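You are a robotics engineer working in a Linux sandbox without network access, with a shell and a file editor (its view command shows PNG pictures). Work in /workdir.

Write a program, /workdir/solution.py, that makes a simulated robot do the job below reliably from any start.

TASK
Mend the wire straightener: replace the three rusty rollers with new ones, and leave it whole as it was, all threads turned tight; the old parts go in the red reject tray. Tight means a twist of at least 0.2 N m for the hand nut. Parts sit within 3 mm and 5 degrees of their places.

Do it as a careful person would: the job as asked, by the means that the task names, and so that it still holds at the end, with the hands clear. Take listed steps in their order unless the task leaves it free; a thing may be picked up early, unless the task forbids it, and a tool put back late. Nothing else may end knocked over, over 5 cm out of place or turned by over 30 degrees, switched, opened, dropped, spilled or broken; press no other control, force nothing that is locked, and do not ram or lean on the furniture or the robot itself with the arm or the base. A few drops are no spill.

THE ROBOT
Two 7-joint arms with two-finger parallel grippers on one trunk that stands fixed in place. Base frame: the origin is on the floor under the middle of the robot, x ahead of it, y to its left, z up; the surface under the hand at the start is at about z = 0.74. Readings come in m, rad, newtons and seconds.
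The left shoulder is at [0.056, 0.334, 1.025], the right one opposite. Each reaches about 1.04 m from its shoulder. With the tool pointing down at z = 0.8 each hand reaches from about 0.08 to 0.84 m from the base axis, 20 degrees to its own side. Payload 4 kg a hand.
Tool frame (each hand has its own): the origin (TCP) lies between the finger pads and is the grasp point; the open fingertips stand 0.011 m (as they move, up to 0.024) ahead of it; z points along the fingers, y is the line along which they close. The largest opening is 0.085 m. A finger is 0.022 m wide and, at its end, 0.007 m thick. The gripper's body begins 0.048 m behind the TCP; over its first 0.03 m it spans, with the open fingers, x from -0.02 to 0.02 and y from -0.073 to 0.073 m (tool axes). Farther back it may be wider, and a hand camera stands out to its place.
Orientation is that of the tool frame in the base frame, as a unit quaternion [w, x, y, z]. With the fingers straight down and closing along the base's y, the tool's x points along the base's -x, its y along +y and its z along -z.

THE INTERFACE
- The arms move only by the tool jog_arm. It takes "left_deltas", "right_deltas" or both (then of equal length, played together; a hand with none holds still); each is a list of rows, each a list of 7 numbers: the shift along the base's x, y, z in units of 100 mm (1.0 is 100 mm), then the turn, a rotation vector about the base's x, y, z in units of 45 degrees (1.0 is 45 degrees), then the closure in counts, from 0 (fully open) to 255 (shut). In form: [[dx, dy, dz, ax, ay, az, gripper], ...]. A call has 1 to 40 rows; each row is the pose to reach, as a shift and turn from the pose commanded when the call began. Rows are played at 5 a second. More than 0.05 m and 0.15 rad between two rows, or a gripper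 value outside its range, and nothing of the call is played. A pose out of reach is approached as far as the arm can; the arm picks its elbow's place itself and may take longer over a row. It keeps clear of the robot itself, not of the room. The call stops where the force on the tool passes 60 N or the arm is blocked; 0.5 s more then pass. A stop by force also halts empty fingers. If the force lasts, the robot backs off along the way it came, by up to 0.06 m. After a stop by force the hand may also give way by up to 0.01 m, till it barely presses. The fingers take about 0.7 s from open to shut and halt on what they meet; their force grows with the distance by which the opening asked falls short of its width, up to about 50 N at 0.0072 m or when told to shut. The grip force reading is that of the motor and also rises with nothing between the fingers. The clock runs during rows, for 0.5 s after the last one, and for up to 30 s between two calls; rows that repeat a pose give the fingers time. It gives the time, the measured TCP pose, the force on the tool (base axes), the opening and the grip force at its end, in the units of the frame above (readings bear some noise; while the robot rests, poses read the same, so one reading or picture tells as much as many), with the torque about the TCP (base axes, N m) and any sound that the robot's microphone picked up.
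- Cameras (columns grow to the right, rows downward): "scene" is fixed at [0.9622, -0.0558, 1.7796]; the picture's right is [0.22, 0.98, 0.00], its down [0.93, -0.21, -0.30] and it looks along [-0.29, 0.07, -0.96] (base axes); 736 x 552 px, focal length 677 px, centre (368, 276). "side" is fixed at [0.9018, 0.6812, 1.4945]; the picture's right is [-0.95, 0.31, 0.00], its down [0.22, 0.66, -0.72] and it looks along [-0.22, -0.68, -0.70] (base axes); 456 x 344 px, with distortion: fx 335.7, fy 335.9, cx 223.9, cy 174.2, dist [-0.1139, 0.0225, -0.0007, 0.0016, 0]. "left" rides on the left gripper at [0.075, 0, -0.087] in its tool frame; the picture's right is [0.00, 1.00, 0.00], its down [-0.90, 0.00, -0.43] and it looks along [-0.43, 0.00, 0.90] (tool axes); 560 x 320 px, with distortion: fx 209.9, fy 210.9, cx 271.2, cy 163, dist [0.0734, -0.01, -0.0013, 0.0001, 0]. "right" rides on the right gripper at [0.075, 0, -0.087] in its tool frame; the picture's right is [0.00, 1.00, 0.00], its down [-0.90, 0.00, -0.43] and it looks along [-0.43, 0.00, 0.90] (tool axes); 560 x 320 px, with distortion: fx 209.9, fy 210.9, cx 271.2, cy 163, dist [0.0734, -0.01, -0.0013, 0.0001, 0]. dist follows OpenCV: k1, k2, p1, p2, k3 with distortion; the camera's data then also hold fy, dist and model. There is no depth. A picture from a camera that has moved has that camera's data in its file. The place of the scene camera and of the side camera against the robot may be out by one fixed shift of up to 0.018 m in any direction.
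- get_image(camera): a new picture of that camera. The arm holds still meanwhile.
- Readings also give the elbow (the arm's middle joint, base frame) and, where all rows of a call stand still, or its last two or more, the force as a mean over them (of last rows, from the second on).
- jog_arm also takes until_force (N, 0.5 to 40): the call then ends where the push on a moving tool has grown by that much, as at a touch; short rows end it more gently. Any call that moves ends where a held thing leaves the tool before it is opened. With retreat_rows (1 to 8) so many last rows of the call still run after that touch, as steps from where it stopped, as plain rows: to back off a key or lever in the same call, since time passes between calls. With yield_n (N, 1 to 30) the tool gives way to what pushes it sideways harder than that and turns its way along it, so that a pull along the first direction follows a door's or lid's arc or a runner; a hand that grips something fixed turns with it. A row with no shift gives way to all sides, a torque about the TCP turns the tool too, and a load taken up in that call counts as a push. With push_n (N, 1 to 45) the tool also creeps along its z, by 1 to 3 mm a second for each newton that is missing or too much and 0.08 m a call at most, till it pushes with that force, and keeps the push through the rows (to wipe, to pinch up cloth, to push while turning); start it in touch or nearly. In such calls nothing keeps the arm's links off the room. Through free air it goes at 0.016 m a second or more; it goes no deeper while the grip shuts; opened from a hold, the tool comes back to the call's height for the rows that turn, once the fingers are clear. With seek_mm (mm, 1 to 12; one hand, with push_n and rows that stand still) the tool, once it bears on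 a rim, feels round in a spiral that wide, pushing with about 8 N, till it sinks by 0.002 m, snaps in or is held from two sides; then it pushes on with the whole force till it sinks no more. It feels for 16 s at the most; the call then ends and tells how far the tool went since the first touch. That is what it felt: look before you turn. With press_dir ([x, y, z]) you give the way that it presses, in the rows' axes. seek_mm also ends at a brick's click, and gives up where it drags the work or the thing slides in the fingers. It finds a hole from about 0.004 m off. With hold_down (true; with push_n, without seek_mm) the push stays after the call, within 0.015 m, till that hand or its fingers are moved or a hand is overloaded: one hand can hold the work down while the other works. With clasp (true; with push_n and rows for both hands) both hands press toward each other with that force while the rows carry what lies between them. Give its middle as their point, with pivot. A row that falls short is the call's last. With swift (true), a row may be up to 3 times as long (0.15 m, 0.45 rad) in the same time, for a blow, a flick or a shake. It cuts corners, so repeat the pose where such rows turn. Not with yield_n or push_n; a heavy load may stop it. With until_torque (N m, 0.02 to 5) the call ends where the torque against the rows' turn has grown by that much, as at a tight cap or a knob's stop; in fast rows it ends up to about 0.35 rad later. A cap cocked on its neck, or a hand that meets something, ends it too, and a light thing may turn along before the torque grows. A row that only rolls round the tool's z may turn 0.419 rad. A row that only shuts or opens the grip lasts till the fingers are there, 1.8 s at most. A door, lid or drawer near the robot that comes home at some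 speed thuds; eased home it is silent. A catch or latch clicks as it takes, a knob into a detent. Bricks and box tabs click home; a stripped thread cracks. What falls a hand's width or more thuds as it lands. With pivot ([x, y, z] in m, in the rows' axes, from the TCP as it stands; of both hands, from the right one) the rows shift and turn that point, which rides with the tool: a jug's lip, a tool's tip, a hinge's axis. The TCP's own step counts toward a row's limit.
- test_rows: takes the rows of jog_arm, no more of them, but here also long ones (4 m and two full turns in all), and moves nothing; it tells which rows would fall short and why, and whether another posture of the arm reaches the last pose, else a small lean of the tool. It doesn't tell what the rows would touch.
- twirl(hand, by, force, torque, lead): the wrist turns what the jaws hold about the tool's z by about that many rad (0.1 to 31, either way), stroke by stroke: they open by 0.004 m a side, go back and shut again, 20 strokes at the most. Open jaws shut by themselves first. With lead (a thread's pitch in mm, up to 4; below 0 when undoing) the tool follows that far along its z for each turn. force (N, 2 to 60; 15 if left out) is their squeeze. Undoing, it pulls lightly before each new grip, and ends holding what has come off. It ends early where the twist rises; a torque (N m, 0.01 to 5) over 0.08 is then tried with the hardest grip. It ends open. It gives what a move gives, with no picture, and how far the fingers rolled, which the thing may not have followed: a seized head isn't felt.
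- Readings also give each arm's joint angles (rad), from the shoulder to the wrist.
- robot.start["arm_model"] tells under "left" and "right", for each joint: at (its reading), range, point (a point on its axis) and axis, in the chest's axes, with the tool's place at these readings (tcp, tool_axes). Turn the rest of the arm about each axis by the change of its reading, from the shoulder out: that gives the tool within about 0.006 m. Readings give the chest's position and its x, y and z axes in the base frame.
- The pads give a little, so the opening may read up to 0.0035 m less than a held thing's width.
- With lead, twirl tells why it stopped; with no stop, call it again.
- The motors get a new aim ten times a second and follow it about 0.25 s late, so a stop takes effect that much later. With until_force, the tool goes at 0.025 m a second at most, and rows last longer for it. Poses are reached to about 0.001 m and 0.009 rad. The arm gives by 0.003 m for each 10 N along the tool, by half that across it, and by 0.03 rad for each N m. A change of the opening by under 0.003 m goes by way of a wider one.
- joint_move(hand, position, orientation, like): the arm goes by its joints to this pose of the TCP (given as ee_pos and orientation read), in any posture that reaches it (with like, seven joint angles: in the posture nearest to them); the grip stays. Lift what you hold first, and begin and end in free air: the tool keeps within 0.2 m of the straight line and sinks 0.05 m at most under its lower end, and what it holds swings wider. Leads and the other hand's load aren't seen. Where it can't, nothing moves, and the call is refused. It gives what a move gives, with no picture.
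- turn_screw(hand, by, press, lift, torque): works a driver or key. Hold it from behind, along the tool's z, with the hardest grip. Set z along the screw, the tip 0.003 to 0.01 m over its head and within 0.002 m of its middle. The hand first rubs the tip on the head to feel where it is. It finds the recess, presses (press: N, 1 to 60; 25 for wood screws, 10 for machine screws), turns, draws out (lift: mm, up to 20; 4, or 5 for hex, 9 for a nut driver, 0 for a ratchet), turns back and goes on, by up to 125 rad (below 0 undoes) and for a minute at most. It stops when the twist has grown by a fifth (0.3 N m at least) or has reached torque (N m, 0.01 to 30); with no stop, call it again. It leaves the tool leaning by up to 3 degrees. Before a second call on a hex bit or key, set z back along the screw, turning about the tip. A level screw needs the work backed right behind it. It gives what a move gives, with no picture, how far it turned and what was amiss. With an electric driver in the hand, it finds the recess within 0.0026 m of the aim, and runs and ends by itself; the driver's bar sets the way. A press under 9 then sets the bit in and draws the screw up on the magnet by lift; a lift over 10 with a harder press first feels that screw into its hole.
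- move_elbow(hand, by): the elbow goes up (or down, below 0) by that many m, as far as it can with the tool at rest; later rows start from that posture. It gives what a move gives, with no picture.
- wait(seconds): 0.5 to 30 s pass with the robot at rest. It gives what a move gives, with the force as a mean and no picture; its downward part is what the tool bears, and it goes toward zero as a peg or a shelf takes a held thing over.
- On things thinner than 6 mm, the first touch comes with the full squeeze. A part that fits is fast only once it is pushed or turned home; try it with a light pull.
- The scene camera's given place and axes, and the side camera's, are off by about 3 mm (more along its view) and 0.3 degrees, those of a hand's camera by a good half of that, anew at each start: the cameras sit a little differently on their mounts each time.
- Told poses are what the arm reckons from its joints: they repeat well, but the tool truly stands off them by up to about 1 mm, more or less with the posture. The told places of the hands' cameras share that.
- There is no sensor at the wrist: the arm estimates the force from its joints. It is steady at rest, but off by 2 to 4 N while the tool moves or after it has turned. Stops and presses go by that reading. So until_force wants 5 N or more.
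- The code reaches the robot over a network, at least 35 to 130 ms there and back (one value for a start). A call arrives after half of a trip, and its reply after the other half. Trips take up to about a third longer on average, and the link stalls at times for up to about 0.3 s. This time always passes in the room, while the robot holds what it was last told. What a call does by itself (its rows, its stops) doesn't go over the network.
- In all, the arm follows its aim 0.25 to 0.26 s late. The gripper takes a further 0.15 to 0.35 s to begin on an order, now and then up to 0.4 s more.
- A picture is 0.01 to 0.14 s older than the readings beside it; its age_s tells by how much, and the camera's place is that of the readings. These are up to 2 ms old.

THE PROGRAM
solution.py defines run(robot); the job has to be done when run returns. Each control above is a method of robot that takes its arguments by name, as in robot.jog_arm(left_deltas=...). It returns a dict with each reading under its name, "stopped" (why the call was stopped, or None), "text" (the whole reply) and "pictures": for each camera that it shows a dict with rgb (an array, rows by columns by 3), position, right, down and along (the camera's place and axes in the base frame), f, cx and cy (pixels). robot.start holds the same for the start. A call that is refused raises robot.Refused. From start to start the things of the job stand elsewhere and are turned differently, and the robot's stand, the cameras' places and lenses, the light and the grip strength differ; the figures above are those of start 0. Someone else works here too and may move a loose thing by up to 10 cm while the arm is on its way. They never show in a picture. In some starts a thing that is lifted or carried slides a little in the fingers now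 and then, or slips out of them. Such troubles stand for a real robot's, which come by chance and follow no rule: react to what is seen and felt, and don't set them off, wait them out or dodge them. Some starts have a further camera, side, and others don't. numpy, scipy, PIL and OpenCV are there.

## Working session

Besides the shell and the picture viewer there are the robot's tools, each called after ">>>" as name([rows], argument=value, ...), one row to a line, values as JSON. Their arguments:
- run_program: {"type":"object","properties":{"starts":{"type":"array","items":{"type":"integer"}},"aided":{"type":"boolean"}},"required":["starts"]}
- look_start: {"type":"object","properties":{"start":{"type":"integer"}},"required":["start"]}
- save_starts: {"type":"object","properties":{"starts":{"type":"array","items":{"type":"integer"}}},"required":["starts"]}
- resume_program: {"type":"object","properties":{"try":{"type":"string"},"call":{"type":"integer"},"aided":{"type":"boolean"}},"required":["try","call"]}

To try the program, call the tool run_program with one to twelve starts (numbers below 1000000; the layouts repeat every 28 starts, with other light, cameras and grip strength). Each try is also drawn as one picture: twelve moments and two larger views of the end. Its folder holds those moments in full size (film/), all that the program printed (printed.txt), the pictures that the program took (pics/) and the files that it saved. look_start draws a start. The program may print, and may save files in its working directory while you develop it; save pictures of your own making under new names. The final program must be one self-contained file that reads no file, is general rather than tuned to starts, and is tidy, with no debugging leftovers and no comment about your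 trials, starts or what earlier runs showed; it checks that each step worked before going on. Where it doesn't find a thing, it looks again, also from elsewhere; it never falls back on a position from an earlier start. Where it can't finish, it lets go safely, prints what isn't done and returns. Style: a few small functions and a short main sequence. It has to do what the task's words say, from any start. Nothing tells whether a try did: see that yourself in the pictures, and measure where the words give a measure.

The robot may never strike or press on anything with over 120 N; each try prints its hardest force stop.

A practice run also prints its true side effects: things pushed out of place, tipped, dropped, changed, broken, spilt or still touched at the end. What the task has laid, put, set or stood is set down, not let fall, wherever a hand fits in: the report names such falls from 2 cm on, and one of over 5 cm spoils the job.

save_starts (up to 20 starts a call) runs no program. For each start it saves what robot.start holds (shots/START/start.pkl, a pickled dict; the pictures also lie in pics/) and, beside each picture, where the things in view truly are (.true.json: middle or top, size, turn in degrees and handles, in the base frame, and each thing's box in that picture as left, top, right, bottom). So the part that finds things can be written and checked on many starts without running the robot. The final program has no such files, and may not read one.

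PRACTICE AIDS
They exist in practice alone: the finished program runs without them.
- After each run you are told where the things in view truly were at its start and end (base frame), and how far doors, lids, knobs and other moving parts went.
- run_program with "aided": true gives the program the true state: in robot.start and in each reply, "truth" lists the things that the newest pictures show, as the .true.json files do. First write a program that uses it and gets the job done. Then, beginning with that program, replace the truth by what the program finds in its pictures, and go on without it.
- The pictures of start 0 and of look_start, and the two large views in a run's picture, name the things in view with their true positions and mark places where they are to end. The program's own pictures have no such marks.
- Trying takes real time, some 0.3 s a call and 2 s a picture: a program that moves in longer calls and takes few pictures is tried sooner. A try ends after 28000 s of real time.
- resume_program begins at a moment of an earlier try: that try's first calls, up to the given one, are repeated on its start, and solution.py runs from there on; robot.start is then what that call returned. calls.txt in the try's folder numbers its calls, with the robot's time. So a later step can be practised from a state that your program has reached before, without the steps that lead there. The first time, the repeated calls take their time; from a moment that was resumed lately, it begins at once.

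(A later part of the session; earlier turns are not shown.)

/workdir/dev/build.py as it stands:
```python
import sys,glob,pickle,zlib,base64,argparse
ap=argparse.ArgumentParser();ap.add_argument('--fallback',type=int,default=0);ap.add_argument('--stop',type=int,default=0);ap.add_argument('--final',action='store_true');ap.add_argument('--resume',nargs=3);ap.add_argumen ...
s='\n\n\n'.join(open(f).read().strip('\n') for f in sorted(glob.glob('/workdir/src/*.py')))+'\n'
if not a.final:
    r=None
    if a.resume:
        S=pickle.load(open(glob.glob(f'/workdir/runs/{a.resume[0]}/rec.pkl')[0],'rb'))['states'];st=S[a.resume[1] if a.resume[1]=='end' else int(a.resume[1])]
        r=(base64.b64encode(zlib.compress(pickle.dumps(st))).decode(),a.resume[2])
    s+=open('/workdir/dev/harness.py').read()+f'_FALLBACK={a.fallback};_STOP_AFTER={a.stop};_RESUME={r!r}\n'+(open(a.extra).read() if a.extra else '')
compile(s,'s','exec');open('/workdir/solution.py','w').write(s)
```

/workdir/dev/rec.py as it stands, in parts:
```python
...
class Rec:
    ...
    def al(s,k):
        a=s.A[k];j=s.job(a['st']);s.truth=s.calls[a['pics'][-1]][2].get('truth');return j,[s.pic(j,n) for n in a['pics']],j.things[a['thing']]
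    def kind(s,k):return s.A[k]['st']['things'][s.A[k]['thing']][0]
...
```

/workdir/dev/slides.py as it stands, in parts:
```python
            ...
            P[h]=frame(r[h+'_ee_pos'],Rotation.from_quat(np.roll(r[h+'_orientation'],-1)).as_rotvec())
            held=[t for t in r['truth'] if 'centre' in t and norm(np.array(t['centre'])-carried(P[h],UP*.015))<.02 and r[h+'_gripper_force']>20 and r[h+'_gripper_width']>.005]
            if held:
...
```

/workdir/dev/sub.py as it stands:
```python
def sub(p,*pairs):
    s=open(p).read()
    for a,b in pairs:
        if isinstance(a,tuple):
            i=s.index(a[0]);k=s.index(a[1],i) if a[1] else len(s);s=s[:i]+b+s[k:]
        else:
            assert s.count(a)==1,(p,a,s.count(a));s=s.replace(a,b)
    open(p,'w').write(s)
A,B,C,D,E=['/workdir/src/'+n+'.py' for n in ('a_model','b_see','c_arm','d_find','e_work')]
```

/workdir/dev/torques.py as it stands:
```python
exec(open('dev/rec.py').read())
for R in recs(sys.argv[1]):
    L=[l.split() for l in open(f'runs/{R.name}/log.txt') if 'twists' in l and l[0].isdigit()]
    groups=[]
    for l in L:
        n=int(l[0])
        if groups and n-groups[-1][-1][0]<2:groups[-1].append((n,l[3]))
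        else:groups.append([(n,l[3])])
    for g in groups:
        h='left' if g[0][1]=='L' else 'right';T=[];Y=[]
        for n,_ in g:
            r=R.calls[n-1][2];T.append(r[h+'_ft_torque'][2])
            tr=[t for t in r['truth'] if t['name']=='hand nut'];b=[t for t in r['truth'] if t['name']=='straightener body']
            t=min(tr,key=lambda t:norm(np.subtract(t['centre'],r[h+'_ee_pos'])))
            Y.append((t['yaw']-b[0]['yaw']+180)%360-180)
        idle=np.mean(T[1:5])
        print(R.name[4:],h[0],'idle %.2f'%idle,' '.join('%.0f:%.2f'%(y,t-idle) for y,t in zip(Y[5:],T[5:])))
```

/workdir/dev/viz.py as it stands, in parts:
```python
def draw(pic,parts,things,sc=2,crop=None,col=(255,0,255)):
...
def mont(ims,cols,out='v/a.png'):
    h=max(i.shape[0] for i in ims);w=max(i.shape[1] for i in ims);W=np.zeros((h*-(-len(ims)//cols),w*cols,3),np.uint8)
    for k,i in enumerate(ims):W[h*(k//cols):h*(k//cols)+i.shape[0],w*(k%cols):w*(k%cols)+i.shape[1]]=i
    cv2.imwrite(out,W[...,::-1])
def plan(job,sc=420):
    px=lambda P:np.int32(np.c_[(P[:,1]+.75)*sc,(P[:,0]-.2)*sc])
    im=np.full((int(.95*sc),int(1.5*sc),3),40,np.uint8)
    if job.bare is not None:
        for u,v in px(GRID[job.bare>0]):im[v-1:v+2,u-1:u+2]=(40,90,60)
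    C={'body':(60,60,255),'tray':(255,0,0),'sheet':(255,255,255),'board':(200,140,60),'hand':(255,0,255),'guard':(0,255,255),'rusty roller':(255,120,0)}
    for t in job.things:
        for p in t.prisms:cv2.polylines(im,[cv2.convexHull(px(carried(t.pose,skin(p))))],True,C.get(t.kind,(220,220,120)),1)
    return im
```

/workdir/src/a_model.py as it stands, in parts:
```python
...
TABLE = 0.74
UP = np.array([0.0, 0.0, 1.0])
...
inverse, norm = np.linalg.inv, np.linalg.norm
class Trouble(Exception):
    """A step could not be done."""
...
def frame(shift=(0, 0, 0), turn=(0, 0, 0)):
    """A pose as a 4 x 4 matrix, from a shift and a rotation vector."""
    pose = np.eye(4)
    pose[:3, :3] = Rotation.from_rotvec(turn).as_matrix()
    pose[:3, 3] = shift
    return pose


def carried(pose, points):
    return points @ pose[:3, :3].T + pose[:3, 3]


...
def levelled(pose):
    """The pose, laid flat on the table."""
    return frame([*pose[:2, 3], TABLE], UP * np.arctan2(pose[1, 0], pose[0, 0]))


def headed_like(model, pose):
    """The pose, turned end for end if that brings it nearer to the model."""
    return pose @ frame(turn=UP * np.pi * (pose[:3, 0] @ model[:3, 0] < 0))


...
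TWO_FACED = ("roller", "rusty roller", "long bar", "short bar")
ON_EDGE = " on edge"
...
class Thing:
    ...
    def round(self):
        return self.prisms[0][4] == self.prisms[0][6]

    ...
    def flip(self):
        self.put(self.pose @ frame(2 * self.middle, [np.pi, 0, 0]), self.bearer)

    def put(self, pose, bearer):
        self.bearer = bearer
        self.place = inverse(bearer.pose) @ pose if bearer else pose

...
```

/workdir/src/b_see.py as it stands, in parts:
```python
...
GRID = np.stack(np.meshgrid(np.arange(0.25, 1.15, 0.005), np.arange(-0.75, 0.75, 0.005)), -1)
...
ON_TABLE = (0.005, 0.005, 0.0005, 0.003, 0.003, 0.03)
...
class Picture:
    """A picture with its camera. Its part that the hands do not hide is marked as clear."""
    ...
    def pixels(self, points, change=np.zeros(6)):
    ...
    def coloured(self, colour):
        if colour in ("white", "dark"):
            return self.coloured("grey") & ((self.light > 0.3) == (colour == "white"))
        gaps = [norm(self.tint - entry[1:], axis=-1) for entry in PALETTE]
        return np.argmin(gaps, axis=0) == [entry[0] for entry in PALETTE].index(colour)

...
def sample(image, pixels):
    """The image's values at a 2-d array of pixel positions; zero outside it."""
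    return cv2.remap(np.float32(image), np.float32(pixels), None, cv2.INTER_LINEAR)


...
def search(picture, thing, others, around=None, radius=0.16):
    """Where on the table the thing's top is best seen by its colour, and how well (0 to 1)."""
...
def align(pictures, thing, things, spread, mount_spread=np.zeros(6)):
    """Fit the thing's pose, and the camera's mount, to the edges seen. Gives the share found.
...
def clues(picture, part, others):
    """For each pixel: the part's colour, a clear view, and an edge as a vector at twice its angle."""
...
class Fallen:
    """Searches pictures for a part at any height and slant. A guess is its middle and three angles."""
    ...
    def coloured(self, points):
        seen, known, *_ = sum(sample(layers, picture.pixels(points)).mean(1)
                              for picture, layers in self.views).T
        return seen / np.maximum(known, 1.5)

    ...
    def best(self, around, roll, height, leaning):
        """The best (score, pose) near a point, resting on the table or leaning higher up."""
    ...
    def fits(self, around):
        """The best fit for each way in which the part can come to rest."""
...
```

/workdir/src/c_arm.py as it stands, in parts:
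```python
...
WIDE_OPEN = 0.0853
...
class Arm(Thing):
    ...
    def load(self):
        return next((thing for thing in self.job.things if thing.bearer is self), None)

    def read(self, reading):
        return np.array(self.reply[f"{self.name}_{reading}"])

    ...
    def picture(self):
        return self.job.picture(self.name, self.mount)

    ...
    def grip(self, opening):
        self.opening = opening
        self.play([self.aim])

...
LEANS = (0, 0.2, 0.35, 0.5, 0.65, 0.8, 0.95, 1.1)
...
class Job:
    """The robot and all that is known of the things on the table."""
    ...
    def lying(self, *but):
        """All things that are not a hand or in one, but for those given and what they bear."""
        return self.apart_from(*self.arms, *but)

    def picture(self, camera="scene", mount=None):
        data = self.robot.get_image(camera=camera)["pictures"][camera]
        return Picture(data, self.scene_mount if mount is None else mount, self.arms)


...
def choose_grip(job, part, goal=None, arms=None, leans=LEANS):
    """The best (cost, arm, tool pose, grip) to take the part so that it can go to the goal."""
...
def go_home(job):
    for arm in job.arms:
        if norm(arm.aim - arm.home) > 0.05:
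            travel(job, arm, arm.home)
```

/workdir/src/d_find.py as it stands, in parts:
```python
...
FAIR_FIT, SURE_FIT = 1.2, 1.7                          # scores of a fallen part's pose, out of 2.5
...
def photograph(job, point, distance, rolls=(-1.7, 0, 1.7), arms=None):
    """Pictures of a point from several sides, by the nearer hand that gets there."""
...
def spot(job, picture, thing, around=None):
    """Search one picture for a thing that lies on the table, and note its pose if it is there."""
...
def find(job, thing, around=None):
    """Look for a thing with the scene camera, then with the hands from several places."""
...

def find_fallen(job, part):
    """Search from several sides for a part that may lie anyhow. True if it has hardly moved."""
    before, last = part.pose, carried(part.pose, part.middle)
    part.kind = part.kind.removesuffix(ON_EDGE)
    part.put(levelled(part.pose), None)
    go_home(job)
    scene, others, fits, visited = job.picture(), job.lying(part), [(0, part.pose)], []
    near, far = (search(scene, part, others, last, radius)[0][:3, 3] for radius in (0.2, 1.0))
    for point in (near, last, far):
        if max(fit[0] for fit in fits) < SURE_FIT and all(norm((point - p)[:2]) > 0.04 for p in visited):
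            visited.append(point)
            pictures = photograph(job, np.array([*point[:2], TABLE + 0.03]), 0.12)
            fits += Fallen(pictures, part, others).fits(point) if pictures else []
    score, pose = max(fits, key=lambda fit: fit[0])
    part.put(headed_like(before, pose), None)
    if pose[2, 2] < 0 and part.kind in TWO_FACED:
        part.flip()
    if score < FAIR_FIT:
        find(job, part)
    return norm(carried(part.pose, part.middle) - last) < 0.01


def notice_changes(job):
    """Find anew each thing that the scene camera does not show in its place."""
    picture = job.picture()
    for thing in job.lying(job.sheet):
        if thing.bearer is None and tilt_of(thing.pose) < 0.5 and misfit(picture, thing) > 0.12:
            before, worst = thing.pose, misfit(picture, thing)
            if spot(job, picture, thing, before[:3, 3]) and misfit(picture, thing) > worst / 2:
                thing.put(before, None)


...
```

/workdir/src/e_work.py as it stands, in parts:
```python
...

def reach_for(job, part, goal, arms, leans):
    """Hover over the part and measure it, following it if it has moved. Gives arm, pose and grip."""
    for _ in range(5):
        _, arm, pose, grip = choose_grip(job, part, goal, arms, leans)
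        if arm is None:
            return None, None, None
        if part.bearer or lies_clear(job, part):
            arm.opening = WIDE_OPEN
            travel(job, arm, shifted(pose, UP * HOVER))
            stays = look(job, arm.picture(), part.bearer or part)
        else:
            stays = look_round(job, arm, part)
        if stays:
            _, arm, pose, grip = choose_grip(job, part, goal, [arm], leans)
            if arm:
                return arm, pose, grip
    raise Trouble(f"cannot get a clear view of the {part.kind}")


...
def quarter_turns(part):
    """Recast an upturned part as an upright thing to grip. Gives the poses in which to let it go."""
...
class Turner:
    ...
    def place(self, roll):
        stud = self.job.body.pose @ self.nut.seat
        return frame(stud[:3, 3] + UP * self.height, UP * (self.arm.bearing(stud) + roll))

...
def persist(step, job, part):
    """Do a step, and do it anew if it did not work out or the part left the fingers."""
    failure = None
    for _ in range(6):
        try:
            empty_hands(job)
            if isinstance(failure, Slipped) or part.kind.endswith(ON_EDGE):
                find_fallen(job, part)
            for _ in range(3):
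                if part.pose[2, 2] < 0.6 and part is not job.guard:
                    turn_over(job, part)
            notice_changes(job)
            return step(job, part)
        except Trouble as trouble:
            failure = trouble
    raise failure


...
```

View /workdir/v/m.png

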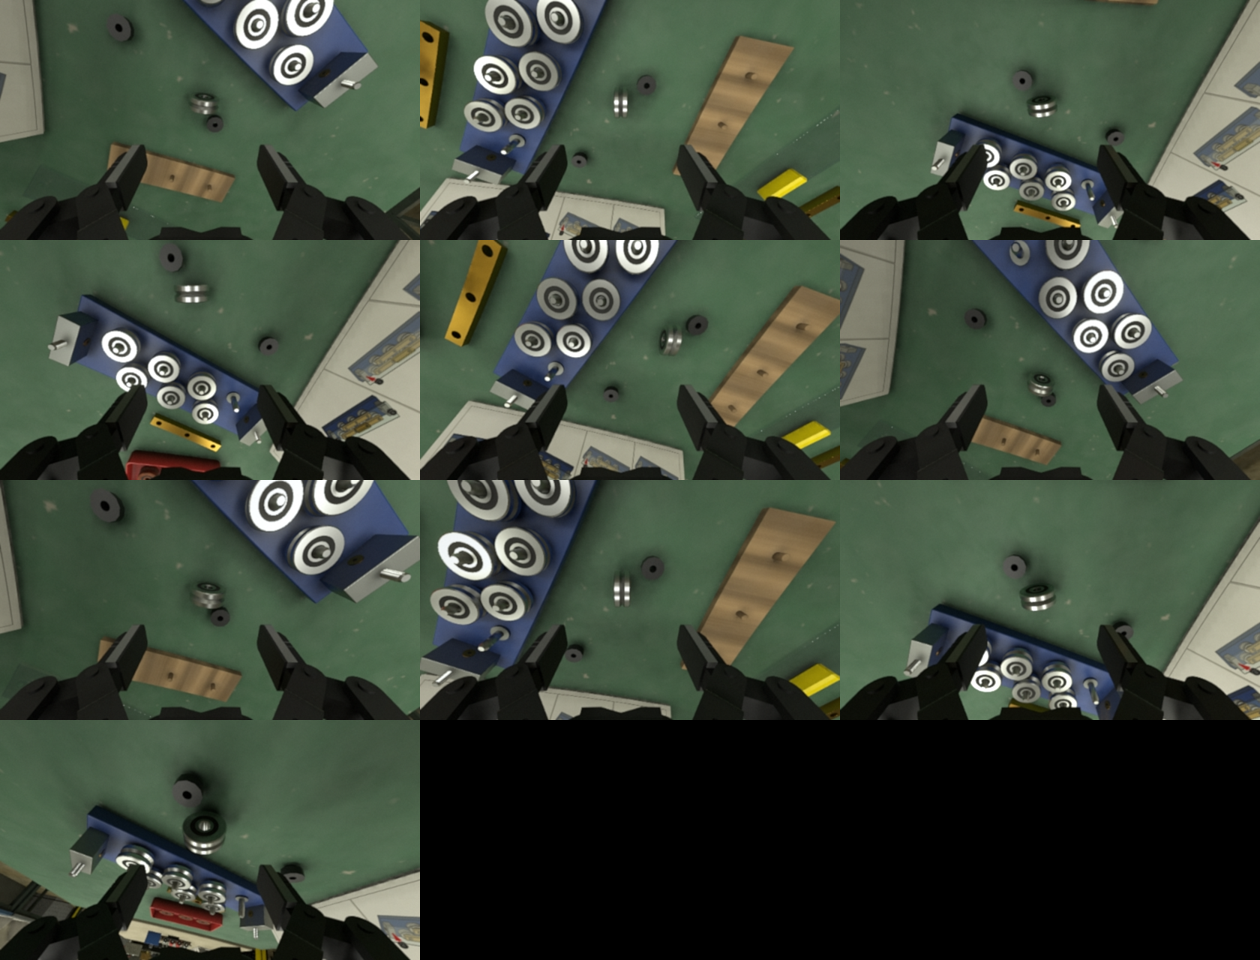

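```bash
cd /workdir && cat dev/viz.py; ls runs/018_start121/pics | grep png | head -14 | tr '\n' ' '; cat > dev/case121.py <<'E'
exec(open('dev/rec.py').read())
R0=Rec('016_start59');j=Job(R0);DIR='runs/018_start121/pics/'
CAM=frame([.075,0,-.087],Rotation.from_matrix(np.column_stack([[0,1,0],[-.9035,0,-.4286],[-.4286,0,.9035]])).as_rotvec())
def pic(n,w=None):
    f=glob.glob(DIR+'%03d_*.png'%n)[0];cam=f.split('_')[-1][:-4];d=json.load(open(f[:-3]+'json'));d['rgb']=cv2.imread(f)[...,::-1].copy()
    if cam=='scene':return Picture(d,j.scene_mount,[])
    a=j.arms[cam=='right'];a.reply=dict(a.reply,**{cam+'_gripper_width':w or WIDE_OPEN});p=Picture(d,a.mount,[]);a.place=p.told@inverse(CAM);p=Picture(d,a.mount,[a]);a.place=a.home;return p
def at(x,y,yaw,z=TABLE):return frame([x,y,z],UP*np.radians(yaw))
j.body.put(at(.654,-.067,160),None)
N=sorted(int(f.split('/')[-1][:3]) for f in glob.glob(DIR+'*t.png'))
for ns in([n for n in N if n][:3],[n for n in N if n][3:6]):print('cal',ns,align([pic(n) for n in ns],j.body,j.things,ON_TABLE,[.002]*3+[.004]*3))
sc=pic(356)
for t in(j.sheet,j.tray,j.board):spot(j,sc,t)
j.bars[0].put(at(.471,-.599,160),None);j.bars[1].put(at(.62,.061,160),None);j.guard.put(at(.561,-.51,160),None)
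j.nuts[0].put(at(.685,-.229,0),None);j.nuts[1].put(at(.531,-.15,0),None)
for k,x,s in zip((4,1,3),(.686,.573,.627),j.spares):
    r=j.rollers[k];r.kind='rusty roller';r.put(at(x,.2,0,.744),j.tray);s.seat=r.seat;s.put(j.body.pose@r.seat,j.body)
part=j.spares[2];part.put(at(.66,-.2,0),None);TRUE=np.array([.661,-.197,.762])
align([sc],j.body,j.things,np.zeros(6),[.01]*3+[.003]*3)
SETS=[(345,347,349),(351,353,355),(359,361,363),(367,369,371),(373,375,377),(380,382,385),(388,390,392)]
E
cat > t.py <<'E'
exec(open('dev/case121.py').read())
for r in(.2,1.):print(search(sc,part,j.lying(part),np.array([.62,-.15,.8]),r)[0][:3,3])
for ns in SETS:
    P=[pic(n) for n in ns];tool_=P[1].told@inverse(CAM);aim=tool_[:3,3]+tool_[:3,2]*(tool_[2,3]-.77)/-tool_[2,2];o=[]
    for s,pose in Fallen(P,part,j.lying(part)).fits(aim):
        o.append('s%.2f d%4.1f t%3.0f'%(s,1000*norm(carried(pose,part.middle)-TRUE),np.degrees(np.arccos(pose[2,2]))))
    print(ns,aim,' | '.join(o))
E
python3 t.py
```

```text
def draw(pic,parts,things,sc=2,crop=None,col=(255,0,255)):
    im=cv2.resize(np.uint8(pic.data['rgb']),None,fx=sc,fy=sc,interpolation=cv2.INTER_CUBIC)
    im=np.uint8(255*(im/255.)**0.75)
    for t in parts:
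        P,_=visible_edges(pic,[t],things)
        for u,v in (pic.pixels(P)+.5)*sc-.5:cv2.circle(im,(int(round(u*16)),int(round(v*16))),10 if sc>2 else 4,col,-1,cv2.LINE_AA,4)
    if crop is not None:
        u,v=(pic.pixels(parts[0].pose[:3,3]+UP*.01)*sc).astype(int);w,h=crop
        im=np.pad(im,((h,h),(w,w),(0,0)));u=int(np.clip(u,0,im.shape[1]-2*w));v=int(np.clip(v,0,im.shape[0]-2*h));im=im[v+h//2:v+h//2+h,u+w//2:u+w//2+w]
    return np.ascontiguousarray(im)
def label(im,t):
    cv2.putText(im,t,(3,13),0,.42,(0,0,0),3);cv2.putText(im,t,(3,13),0,.42,(255,255,0),1);return im
def mont(ims,cols,out='v/a.png'):
    h=max(i.shape[0] for i in ims);w=max(i.shape[1] for i in ims);W=np.zeros((h*-(-len(ims)//cols),w*cols,3),np.uint8)
    for k,i in enumerate(ims):W[h*(k//cols):h*(k//cols)+i.shape[0],w*(k%cols):w*(k%cols)+i.shape[1]]=i
    cv2.imwrite(out,W[...,::-1])
def plan(job,sc=420):
    px=lambda P:np.int32(np.c_[(P[:,1]+.75)*sc,(P[:,0]-.2)*sc])
    im=np.full((int(.95*sc),int(1.5*sc),3),40,np.uint8)
    if job.bare is not None:
        for u,v in px(GRID[job.bare>0]):im[v-1:v+2,u-1:u+2]=(40,90,60)
    C={'body':(60,60,255),'tray':(255,0,0),'sheet':(255,255,255),'board':(200,140,60),'hand':(255,0,255),'guard':(0,255,255),'rusty roller':(255,120,0)}
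    for t in job.things:
        for p in t.prisms:cv2.polylines(im,[cv2.convexHull(px(carried(t.pose,skin(p))))],True,C.get(t.kind,(220,220,120)),1)
    return im
000_left.png 000_right.png 000_scene.png 000_side.png 006_scene.png 007_scene.png 009_left.png 012_left.png 014_left.png 018_right.png 021_right.png 023_right.png 026_scene.png 027_left.png cal [9, 12, 14] 0.7545537693669097
cal [18, 21, 23] 0.7797127022087431
[ 0.57 -0.19  0.74]
[0.26 0.71 0.74]
(345, 347, 349) [ 0.65 -0.2   0.77] s0.53 d138.4 t  4 | s1.12 d141.3 t 53 | s1.46 d 6.7 t 90
(351, 353, 355) [ 0.63 -0.14  0.77] s0.56 d281.9 t 14 | s1.13 d240.2 t 47 | s1.46 d 6.5 t 90
(359, 361, 363) [ 0.53 -0.02  0.77] s0.45 d139.5 t  5 | s1.07 d219.4 t 57 | s0.83 d247.5 t 93
(367, 369, 371) [ 0.65 -0.19  0.77] s0.60 d138.4 t  4 | s1.06 d143.3 t 52 | s1.42 d 6.8 t 91
(373, 375, 377) [ 0.52 -0.02  0.77] s0.39 d142.9 t  3 | s1.07 d235.6 t 72 | s0.44 d138.8 t 95
(380, 382, 385) [0.46 0.6  0.77] s0.25 d949.1 t  5 | s0.31 d919.7 t 18 | s0.39 d927.6 t 87
(388, 390, 392) [ 0.65 -0.2   0.77] s0.53 d139.5 t  2 | s1.24 d 6.6 t 89 | s1.53 d 6.6 t 89
```

```bash
cd /workdir && cat > t.py <<'E'
exec(open('dev/case121.py').read())
ns=SETS[0];P=[pic(n) for n in ns];F=Fallen(P,part,j.lying(part))
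for k in range(8):
    s,pose=F.best(np.array([.65,-.2]),np.pi/2,.0217,False);print('s%.2f d%.1f'%(s,1000*norm(carried(pose,part.middle)-TRUE)),end=' | ')
    if s>1.3:good=pose
part.put(good,None);print(carried(good,part.middle)*1000)
ims=[draw(p,[part],j.things,5,(260,260)) for p in P]+[draw(p,[part],j.things,5,(260,260)) for p in [sc]]
for p in P+[sc]:
    u,v=p.pixels(part.pose[:3,3]+UP*.01).astype(int);c=clues(p,part,j.lying(part))[v-26:v+26,u-26:u+26]
    im=np.dstack([c[...,0],np.hypot(c[...,2],c[...,3]),np.clip(abs(p.light[v-26:v+26,u-26:u+26]),0,1)]);ims.append(cv2.resize(np.uint8(255*im),None,fx=5,fy=5,interpolation=0))
mont(ims,4)
E
python3 t.py
```

```text
cal [9, 12, 14] 0.7545537693669097
cal [18, 21, 23] 0.7797127022087431
s1.45 d6.7 | s1.45 d6.7 | s1.46 d6.7 | s1.46 d6.7 | s1.46 d6.7 | s1.45 d6.7 | s1.46 d6.7 | s1.46 d6.7 | [ 654.81 -199.55  762.08]
```

View /workdir/v/a.png

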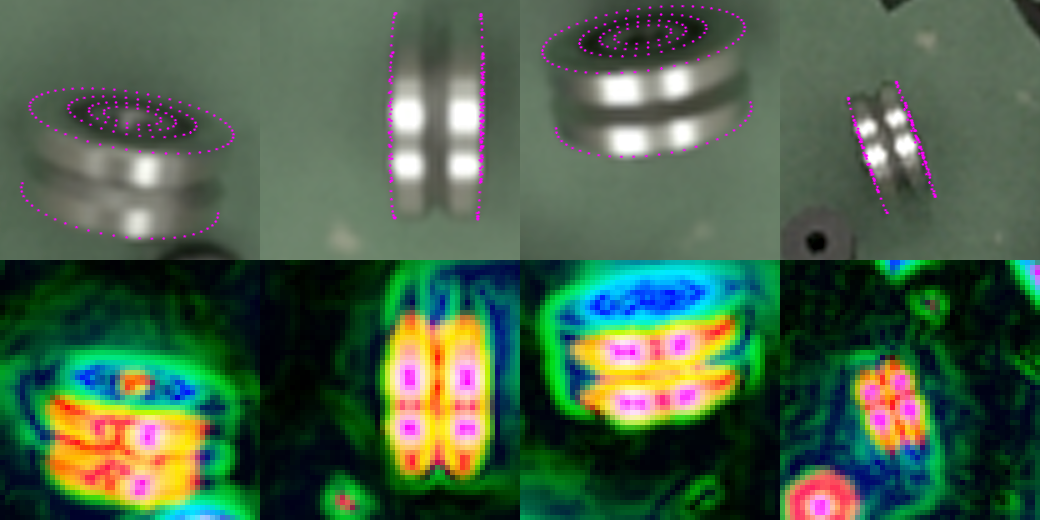

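```bash
cd /workdir && cat > t.py <<'E'
exec(open('dev/case121.py').read())
for ns in SETS:print(ns[1],(pic(ns[1]).told@inverse(CAM))[:3,3]*1000,end=' ')
print()
ims=[]
for ns,c in((SETS[0],(.65,-.2)),(SETS[1],(.63,-.14))):
  P=[pic(n) for n in ns];F=Fallen(P,part,j.lying(part));res=[]
  for k in range(8):
    s,pose=F.best(np.array(c),0,.05,True);res.append((s,pose));print('s%.2f'%s,(1000*carried(pose,part.middle)).round(),'t%.0f'%np.degrees(np.arccos(pose[2,2])),end=' | ')
  print();part.put(max(res,key=lambda r:r[0]-9*(r[1][2,2]<.3))[1],None);ims+=[draw(p,[part],j.things,4,(240,240)) for p in P]
mont(ims,6)
E
python3 t.py
```

```text
cal [9, 12, 14] 0.7545537693669097
cal [18, 21, 23] 0.7797127022087431
347 [ 653.87 -202.6   891.15] 353 [ 628.72 -138.16  890.9 ] 361 [533.22 -19.95 904.53] 369 [ 648.69 -193.29  891.36] 375 [524.19 -14.52 890.89] 382 [458.88 596.58 892.4 ] 390 [ 648.81 -201.66  853.89] 
s1.09 [ 769. -128.  817.] t54 | s1.04 [ 778. -125.  807.] t53 | s1.26 [ 655. -200.  762.] t90 | s1.10 [ 771. -125.  815.] t53 | s1.26 [ 655. -200.  762.] t90 | s1.09 [ 770. -129.  815.] t53 | s0.97 [ 783. -128.  800.] t68 | s1.27 [ 655. -200.  762.] t90 | 
s1.48 [531. -30. 814.] t45 | s1.48 [529. -26. 810.] t45 | s1.45 [531. -26. 812.] t45 | s1.47 [530. -26. 811.] t45 | s1.52 [528. -27. 810.] t45 | s1.45 [532. -29. 814.] t45 | s1.38 [537. -25. 817.] t44 | s1.45 [533. -25. 813.] t44 | 
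```

View /workdir/v/a.png

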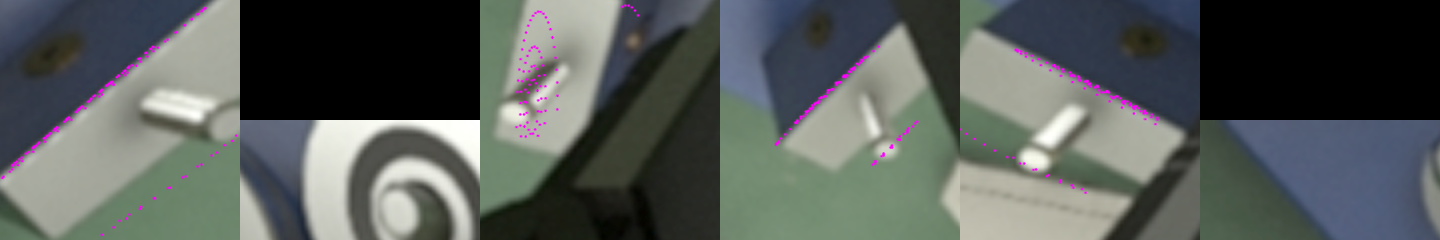

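```bash
cd /workdir && cat > t.py <<'E'
exec(open('dev/sub.py').read())
sub(D,
(('def find_fallen(job, part):','def notice_changes'),
'''def fallen_fits(job, part, points):
    """Fits of the part from pictures round each point. A doubtful one aside gets pictures of its own."""
    others, fits, visited = job.lying(part), [(0, part.pose)], []
    while points and len(visited) < 6 and max(fit[0] for fit in fits) < SURE_FIT:
        point = np.array([*points.pop(0)[:2], TABLE + 0.03])
        if any(norm(point - earlier) < 0.04 for earlier in visited):
            continue
        visited.append(point)
        pictures = photograph(job, point, 0.12)
        for score, pose in Fallen(pictures, part, others).fits(point) if pictures else []:
            if score > SURE_FIT or norm(pose[:2, 3] - point[:2]) < 0.05:
                fits.append((score, pose))
            elif score > FAIR_FIT:
                points.insert(0, pose[:3, 3])
    return fits


def find_fallen(job, part):
    """Search from several sides for a part that may lie anyhow. True if it has hardly moved."""
    before, last = part.pose, carried(part.pose, part.middle)
    part.kind = part.kind.removesuffix(ON_EDGE)
    part.put(levelled(part.pose), None)
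    go_home(job)
    scene = job.picture()
    near, far = (search(scene, part, job.lying(part), last, radius)[0][:3, 3] for radius in (0.2, 1.0))
    score, pose = max(fallen_fits(job, part, [near, last, far]), key=lambda fit: fit[0])
    part.put(headed_like(before, pose), None)
    if pose[2, 2] < 0 and part.kind in TWO_FACED:
        part.flip()
    if score < FAIR_FIT:
        find(job, part)
    return norm(carried(part.pose, part.middle) - last) < 0.01


'''))
sub(E,
('''def reach_for(job, part, goal, arms, leans):
    """Hover over the part and measure it, following it if it has moved. Gives arm, pose and grip."""
    for _ in range(5):
''','''def upturned(part):
    return part.pose[2, 2] < 0.6 and part.kind != "guard"


def reach_for(job, part, goal, arms, leans):
    """Hover over the part and measure it, following it if it has moved. Gives arm, pose and grip."""
    for _ in range(5):
        if upturned(part):
            raise Trouble(f"the {part.kind} does not lie the right way up")
'''),
('''        if stays:
''','''        if stays and not upturned(part):
'''),
('''                if part.pose[2, 2] < 0.6 and part is not job.guard:
''','''                if upturned(part):
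'''))
E
python3 t.py; cat > t.py <<'E'
exec(open('dev/case121.py').read())
import os
pictures=[pic(26),pic(27),pic(28)];ground=np.insert(GRID,2,TABLE,axis=-1)
bare=sum(sample(p.coloured("table"),p.pixels(ground)) for p in pictures)
j.bare=cv2.erode(cv2.morphologyEx(np.uint8(bare>0.5),cv2.MORPH_CLOSE,np.ones((5,5))),np.ones((9,9)))
part.put(at(.629,-.138,0),None);T=j.things
st=dict(things=[(t.kind,t.place.copy(),T.index(t.bearer) if t.bearer else None,t.seat.copy()) for t in T],mounts=[a.mount.copy() for a in j.arms]+[j.scene_mount.copy()],arms=[(a.home,WIDE_OPEN,WIDE_OPEN) for a in j.arms],n=309,bare=j.bare)
os.makedirs('runs/case121',exist_ok=True);pickle.dump(dict(states={309:st}),open('runs/case121/rec.pkl','wb'))
P=[pic(n) for n in SETS[0]];s,pose=Fallen(P,part,j.lying(part)).best(np.array([.65,-.2]),np.pi/2,.0217,False);part.put(pose,None)
rests=quarter_turns(part);c,arm,pose,grip=choose_grip(j,part,leans=[0.8] if part.round else LEANS);print(c,arm and arm.name,pose,part.seat[:3,3]*1000)
E
python3 t.py; python3 dev/build.py --resume case121 309 "
for a in job.arms: a.note(job.robot.wait(seconds=0.5))
find_fallen(job,T[20]); persist(refit,job,T[20]); go_home(job)"
```

```text
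cal [9, 12, 14] 0.7545537693669097
cal [18, 21, 23] 0.7797127022087431
1.2499776931381574 right [[ 0.98  0.21  0.    0.65]
 [ 0.21 -0.98 -0.   -0.2 ]
 [ 0.    0.   -1.    0.79]
 [ 0.    0.    0.    1.  ]] [93. 20. 24.]
```

>>> resume_program(try="018_start121", call=309, aided=true)

```text
start 121: the program ran to its end; ended at 834 s after 54 calls; force stops 0; side effects: none; picture: runs/019_start121/film.png
truly, at the start (base frame, m): straightener body middle [0.654, -0.067, 0.775], turned 160.0 degrees; grooved roller middle [0.735, -0.117, 0.773], turned 160.0 degrees; grooved roller middle [0.615, -0.263, 0.749], turned 157.0 degrees; grooved roller middle [0.505, -0.231, 0.749], turned -154.0 degrees; grooved roller middle [0.66, -0.048, 0.773], turned 160.0 degrees; grooved roller middle [0.618, -0.075, 0.773], turned 160.0 degrees; grooved roller middle [0.602, -0.027, 0.773], turned 160.0 degrees; grooved roller middle [0.752, -0.254, 0.749], turned 174.0 degrees; long keeper bar middle [0.647, -0.086, 0.788], turned 160.0 degrees; short keeper bar middle [0.66, -0.048, 0.788], turned 160.0 degrees; roller guard middle [0.654, -0.067, 0.809], turned 160.0 degrees; hand nut middle [0.79, -0.116, 0.808], turned 160.0 degrees; hand nut middle [0.517, -0.018, 0.808], turned 160.0 degrees; rusty roller middle [0.719, -0.069, 0.773], turned 160.0 degrees; rusty roller middle [0.676, -0.096, 0.773], turned 160.0 degrees; rusty roller middle [0.559, -0.054, 0.773], turned 160.0 degrees
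truly, at the end (base frame, m): straightener body middle [0.654, -0.067, 0.775], turned 160.0 degrees; grooved roller middle [0.735, -0.117, 0.773], turned 160.0 degrees; grooved roller middle [0.676, -0.096, 0.773], turned -137.0 degrees; grooved roller middle [0.719, -0.069, 0.773], turned 156.0 degrees; grooved roller middle [0.66, -0.048, 0.773], turned 160.0 degrees; grooved roller middle [0.617, -0.075, 0.773], turned 160.0 degrees; grooved roller middle [0.602, -0.027, 0.773], turned 160.0 degrees; grooved roller middle [0.56, -0.055, 0.773], turned 148.0 degrees; long keeper bar middle [0.471, -0.599, 0.746], turned 160.0 degrees; short keeper bar middle [0.62, 0.061, 0.746], turned 160.0 degrees; roller guard middle [0.561, -0.51, 0.754], turned 160.0 degrees; hand nut middle [0.685, -0.229, 0.748], turned -140.0 degrees; hand nut middle [0.531, -0.15, 0.748], turned 47.0 degrees; rusty roller middle [0.686, 0.2, 0.753], turned -174.0 degrees; rusty roller middle [0.573, 0.201, 0.753], turned 131.0 degrees; rusty roller middle [0.627, 0.2, 0.753], turned 159.0 degrees
```

```bash
cd /workdir && grep -v "PIC\|photograph" runs/019_start121/log.txt | cut -c1-190 | sed 's/ cpu.*//' | head -48
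```

```text
310 t727 r1355 R <module><<module> n0 {'seconds': 0.5} [ 549.4 -500.3 1100.2] w8.0 F [-0.2  1.  -1.7] Tz -0.26 
311 t728 r1357 R <module><<module> n0 {'seconds': 0.5} [ 549.4 -500.3 1100.3] w8.0 F [-0.1  1.2 -1.9] Tz -0.24 
    align#0 refine<best<fits roller q0.33 moved [-0.  -0.1 -0.9] [2.4 2.1 0. ] err [-85.5 -75.  -24.9   0.    3.2   0. ]
    align#1 refine<best<fits roller q0.55 moved [-2.2  0.6  0.7] [-0.4  3.8 -0. ] err [-6.7 -1.   1.8  0.  88.4 90. ]
    align#2 refine<best<fits roller q0.66 moved [-0.5 -0.1  0.5] [-2.1 -1.4 -0. ] err [-0.6  0.2 -0.1  0.  87.9 90. ]
    align#3 refine<best<fits roller q0.34 moved [-0.7 -0.5 -2.4] [ 3.5 -0.5  0.1] err [-85.8 -75.4 -26.4   0.    3.5   0. ]
    align#4 refine<best<fits roller q0.69 moved [ 1.4 -2.1 -0.1] [-0.6  0.1  0. ] err [-71.2  -2.   39.7   0.   44.1   0. ]
    align#5 refine<best<fits roller q0.65 moved [-0.2  1.2 -0.6] [-0.   0.8  0. ] err [-0.1 -0.3  0.9  0.  90.  90. ]
    align#6 refine<best<fits roller q0.31 moved [-0.8  0.1 -3.4] [4.8 3.  0.2] err [-85.3 -72.9 -27.4   0.    5.6   0. ]
    align#7 refine<best<fits roller q0.47 moved [ 0.4  0.4 -1.1] [3.5 1.9 0. ] err [-76.4   6.1  42.3   0.   67.5   0. ]
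    align#8 refine<best<fits roller q0.25 moved [-0.6 -0.  -2.5] [1.7 4.3 0.2] err [-86.2 -74.  -11.6   0.   88.3   0. ]
== STEP refit roller 20 call 330
331 t773 r1429 R travel<seize<turn_over n13  [ 654.3 -202.1  826.2] w27.6 F [ 0.2  0.  -0.1] Tz 0.00 
332 t775 r1431 R seize<turn_over<<module> n7 {'until_force': 15} [ 654.  -200.8  790.6] w27.3 F [-0.4  0.1 -1. ] Tz 0.03 
333 t776 r1433 R grip<seize<turn_over n1  [ 654.  -200.6  790.9] w17.8 F [-0.2  0.3 -1. ] Tz -0.03 
334 t777 r1436 R rise<seize<turn_over n3  [ 653.9 -200.1  810.7] w17.8 F [-0.2 -0.4 -3.1] Tz -0.04 
335 t780 r1443 R travel<carry_over<turn_over n7  [ 594.9 -238.6  803.5] w17.8 F [-0.1  1.7 -2.2] Tz 0.15 
336 t782 r1448 R rise<lower<turn_over n11 {'until_force': 8} [ 594.6 -237.8  783.2] w17.8 F [-1.  -1.7  1. ] Tz -0.13 STOP stopped in row 10 (right hand): the force on the tool changed by as
337 t783 r1450 R grip<turn_over<<module> n1  [ 594.6 -237.9  783.1] w26.9 F [-1.1 -1.8  0.6] Tz -0.15 
338 t786 r1453 R turn_over<<module><<module> n10  [ 599.  -258.1  805.5] w26.9 F [ 0.1 -0.5  1.1] Tz -0.01 
339 t787 r1454 R rise<turn_over<<module> n4  [ 599.  -258.   855.7] w26.9 F [ 0.  -1.1 -0.3] Tz -0.06 
340 t790 r1457 R travel<go_home<find_fallen n10  [ 549.2 -500.7 1099.8] w26.9 F [-1.3 -0.4 -0.5] Tz -0.18 
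    align#9 refine<best<fits roller q0.86 moved [ 0.5 -0.  -0.4] [ 0.6 -1.5  0. ] err [  0.2  -1.2  -0.4   0.    1.6 180. ]
    align#10 refine<best<fits roller q0.86 moved [ 0.7 -0.7 -0.6] [-2.6 -2.7  0. ] err [  0.1  -1.2  -0.4   0.    1.1 180. ]
    align#11 refine<best<fits roller q0.45 moved [-0.7 -3.2 -0.6] [-3.9  4.4 -0.1] err [  1.9   0.7  10.1   0.   86.1 180. ]
349 t812 r1489 R travel<reach_for<take n16  [ 589.2 -227.2  813.7] w85.1 F [ 1.2 -1.8  0.9] Tz -0.12 
    align#12 look<reach_for<take roller q0.88 moved [ 0.7  0.3 -0.6] [-0.  0.  0.] err [ -0.3  -1.2  -0.6   0.    0.  180. ]
351 t814 r1492 R travel<seize<take n2  [ 588.6 -227.9  798.3] w53.2 F [ 0.8 -2.2  0.2] Tz -0.17 
352 t816 r1494 R seize<take<refit n7 {'until_force': 15} [ 589.1 -228.   762.7] w53.2 F [-1.6  0.2  0.2] Tz 0.19 
353 t818 r1497 R grip<seize<take n1  [ 589.2 -227.6  763.2] w43.7 F [-1.4  0.5  0.2] Tz 0.14 
354 t819 r1499 R rise<seize<take n3  [ 589.  -227.2  783.6] w43.7 F [-0.1  0.8 -2.3] Tz 0.01 
355 t821 r1502 R travel<carry_over<refit n6  [558.1 -55.3 837.8] w43.7 F [-0.6  0.2 -1.8] Tz 0.11 
    align#13 look_at_load<slide_on<refit roller q0.84 moved [ 0.  -0.8  0.3] [ 0.   0.5 -0. ] err [  0.   -0.9  -0.7   0.    0.5 180. ]
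    align#14 look_at_load<slide_on<refit roller q0.83 moved [-0.9 -0.  -0.9] [ 0.   0.7 -0. ] err [ -0.7  -1.2  -1.6   0.    1.3 180. ]
    align#15 look<slide_on<refit body q0.80 moved [-0.2 -0.2 -0. ] [-0.  -0.1  0. ] err [-0.3 -0.7  0.5  0.3  0.1  0. ]
357 t823 r1506 R settle<slide_on<refit n1  [557.8 -55.1 821.9] w43.7 F [-0.1  0.9 -1. ] Tz 0.09 
358 t826 r1512 R rise<lower<slide_on n14 {'until_force': 8} [558.1 -55.3 787.5] w43.7 F [-1.7 -0.3  0.1] Tz -0.08 STOP stopped in row 14 (right hand): the force on the tool changed by as muc
359 t828 r1514 R grip<let_go<refit n1  [557.5 -55.  787.3] w52.8 F [-1.5 -0.4 -1.4] Tz -0.10 
360 t829 r1516 R rise<let_go<refit n4  [557.3 -55.5 837.1] w52.8 F [ 0.1 -1.5 -0.9] Tz -0.06 
361 t830 r1517 R grip<let_go<refit n1  [557.8 -55.1 837.6] w84.7 F [ 0.1 -1.5 -0.7] Tz -0.10 
    align#16 look<let_go<refit body q0.83 moved [ 0.2  0.1 -0.4] [-0.  -0.   0.1] err [-0.5 -0.8  0.1  0.4  0.   0. ]
    align#17 let_go<refit<<module> roller q0.93 moved [ 0.1  0.3 -0.6] [ 0.1 -0.1  0. ] err [ -1.   -0.6  -0.8   0.    0.2 180. ]
363 t834 r1524 R travel<go_home<<module> n14  [ 549.1 -500.4 1100.4] w84.7 F [-0.7  0.  -1.9] Tz 0.02 
END real 1524
```

```bash
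cd /workdir && cat > t.py <<'E'
exec(open('dev/rec.py').read())
import collections
c=collections.Counter()
for f in glob.glob('shots/*/pics/*scene*.true.json')+glob.glob('shots/*/*scene*.true.json'):
    d=json.load(open(f));d=d if isinstance(d,list) else d.get('things',d)
    for t in d:
        if t['name']=='grooved roller':c[t.get('tilt')]+=1
print(c)
R=Rec('019_start121');j,p,t=R.al(17);ims=[draw(p[0],[t],[],3,(420,300))]
im=cv2.resize(np.uint8(p[0].data['rgb']),None,fx=2,fy=2,interpolation=cv2.INTER_CUBIC);mont([im[:480,200:900]],1)
E
python3 t.py
python3 dev/build.py
```

```text
Counter({0: 272, 17: 3, 15: 3, 26: 1, 23: 1})
```

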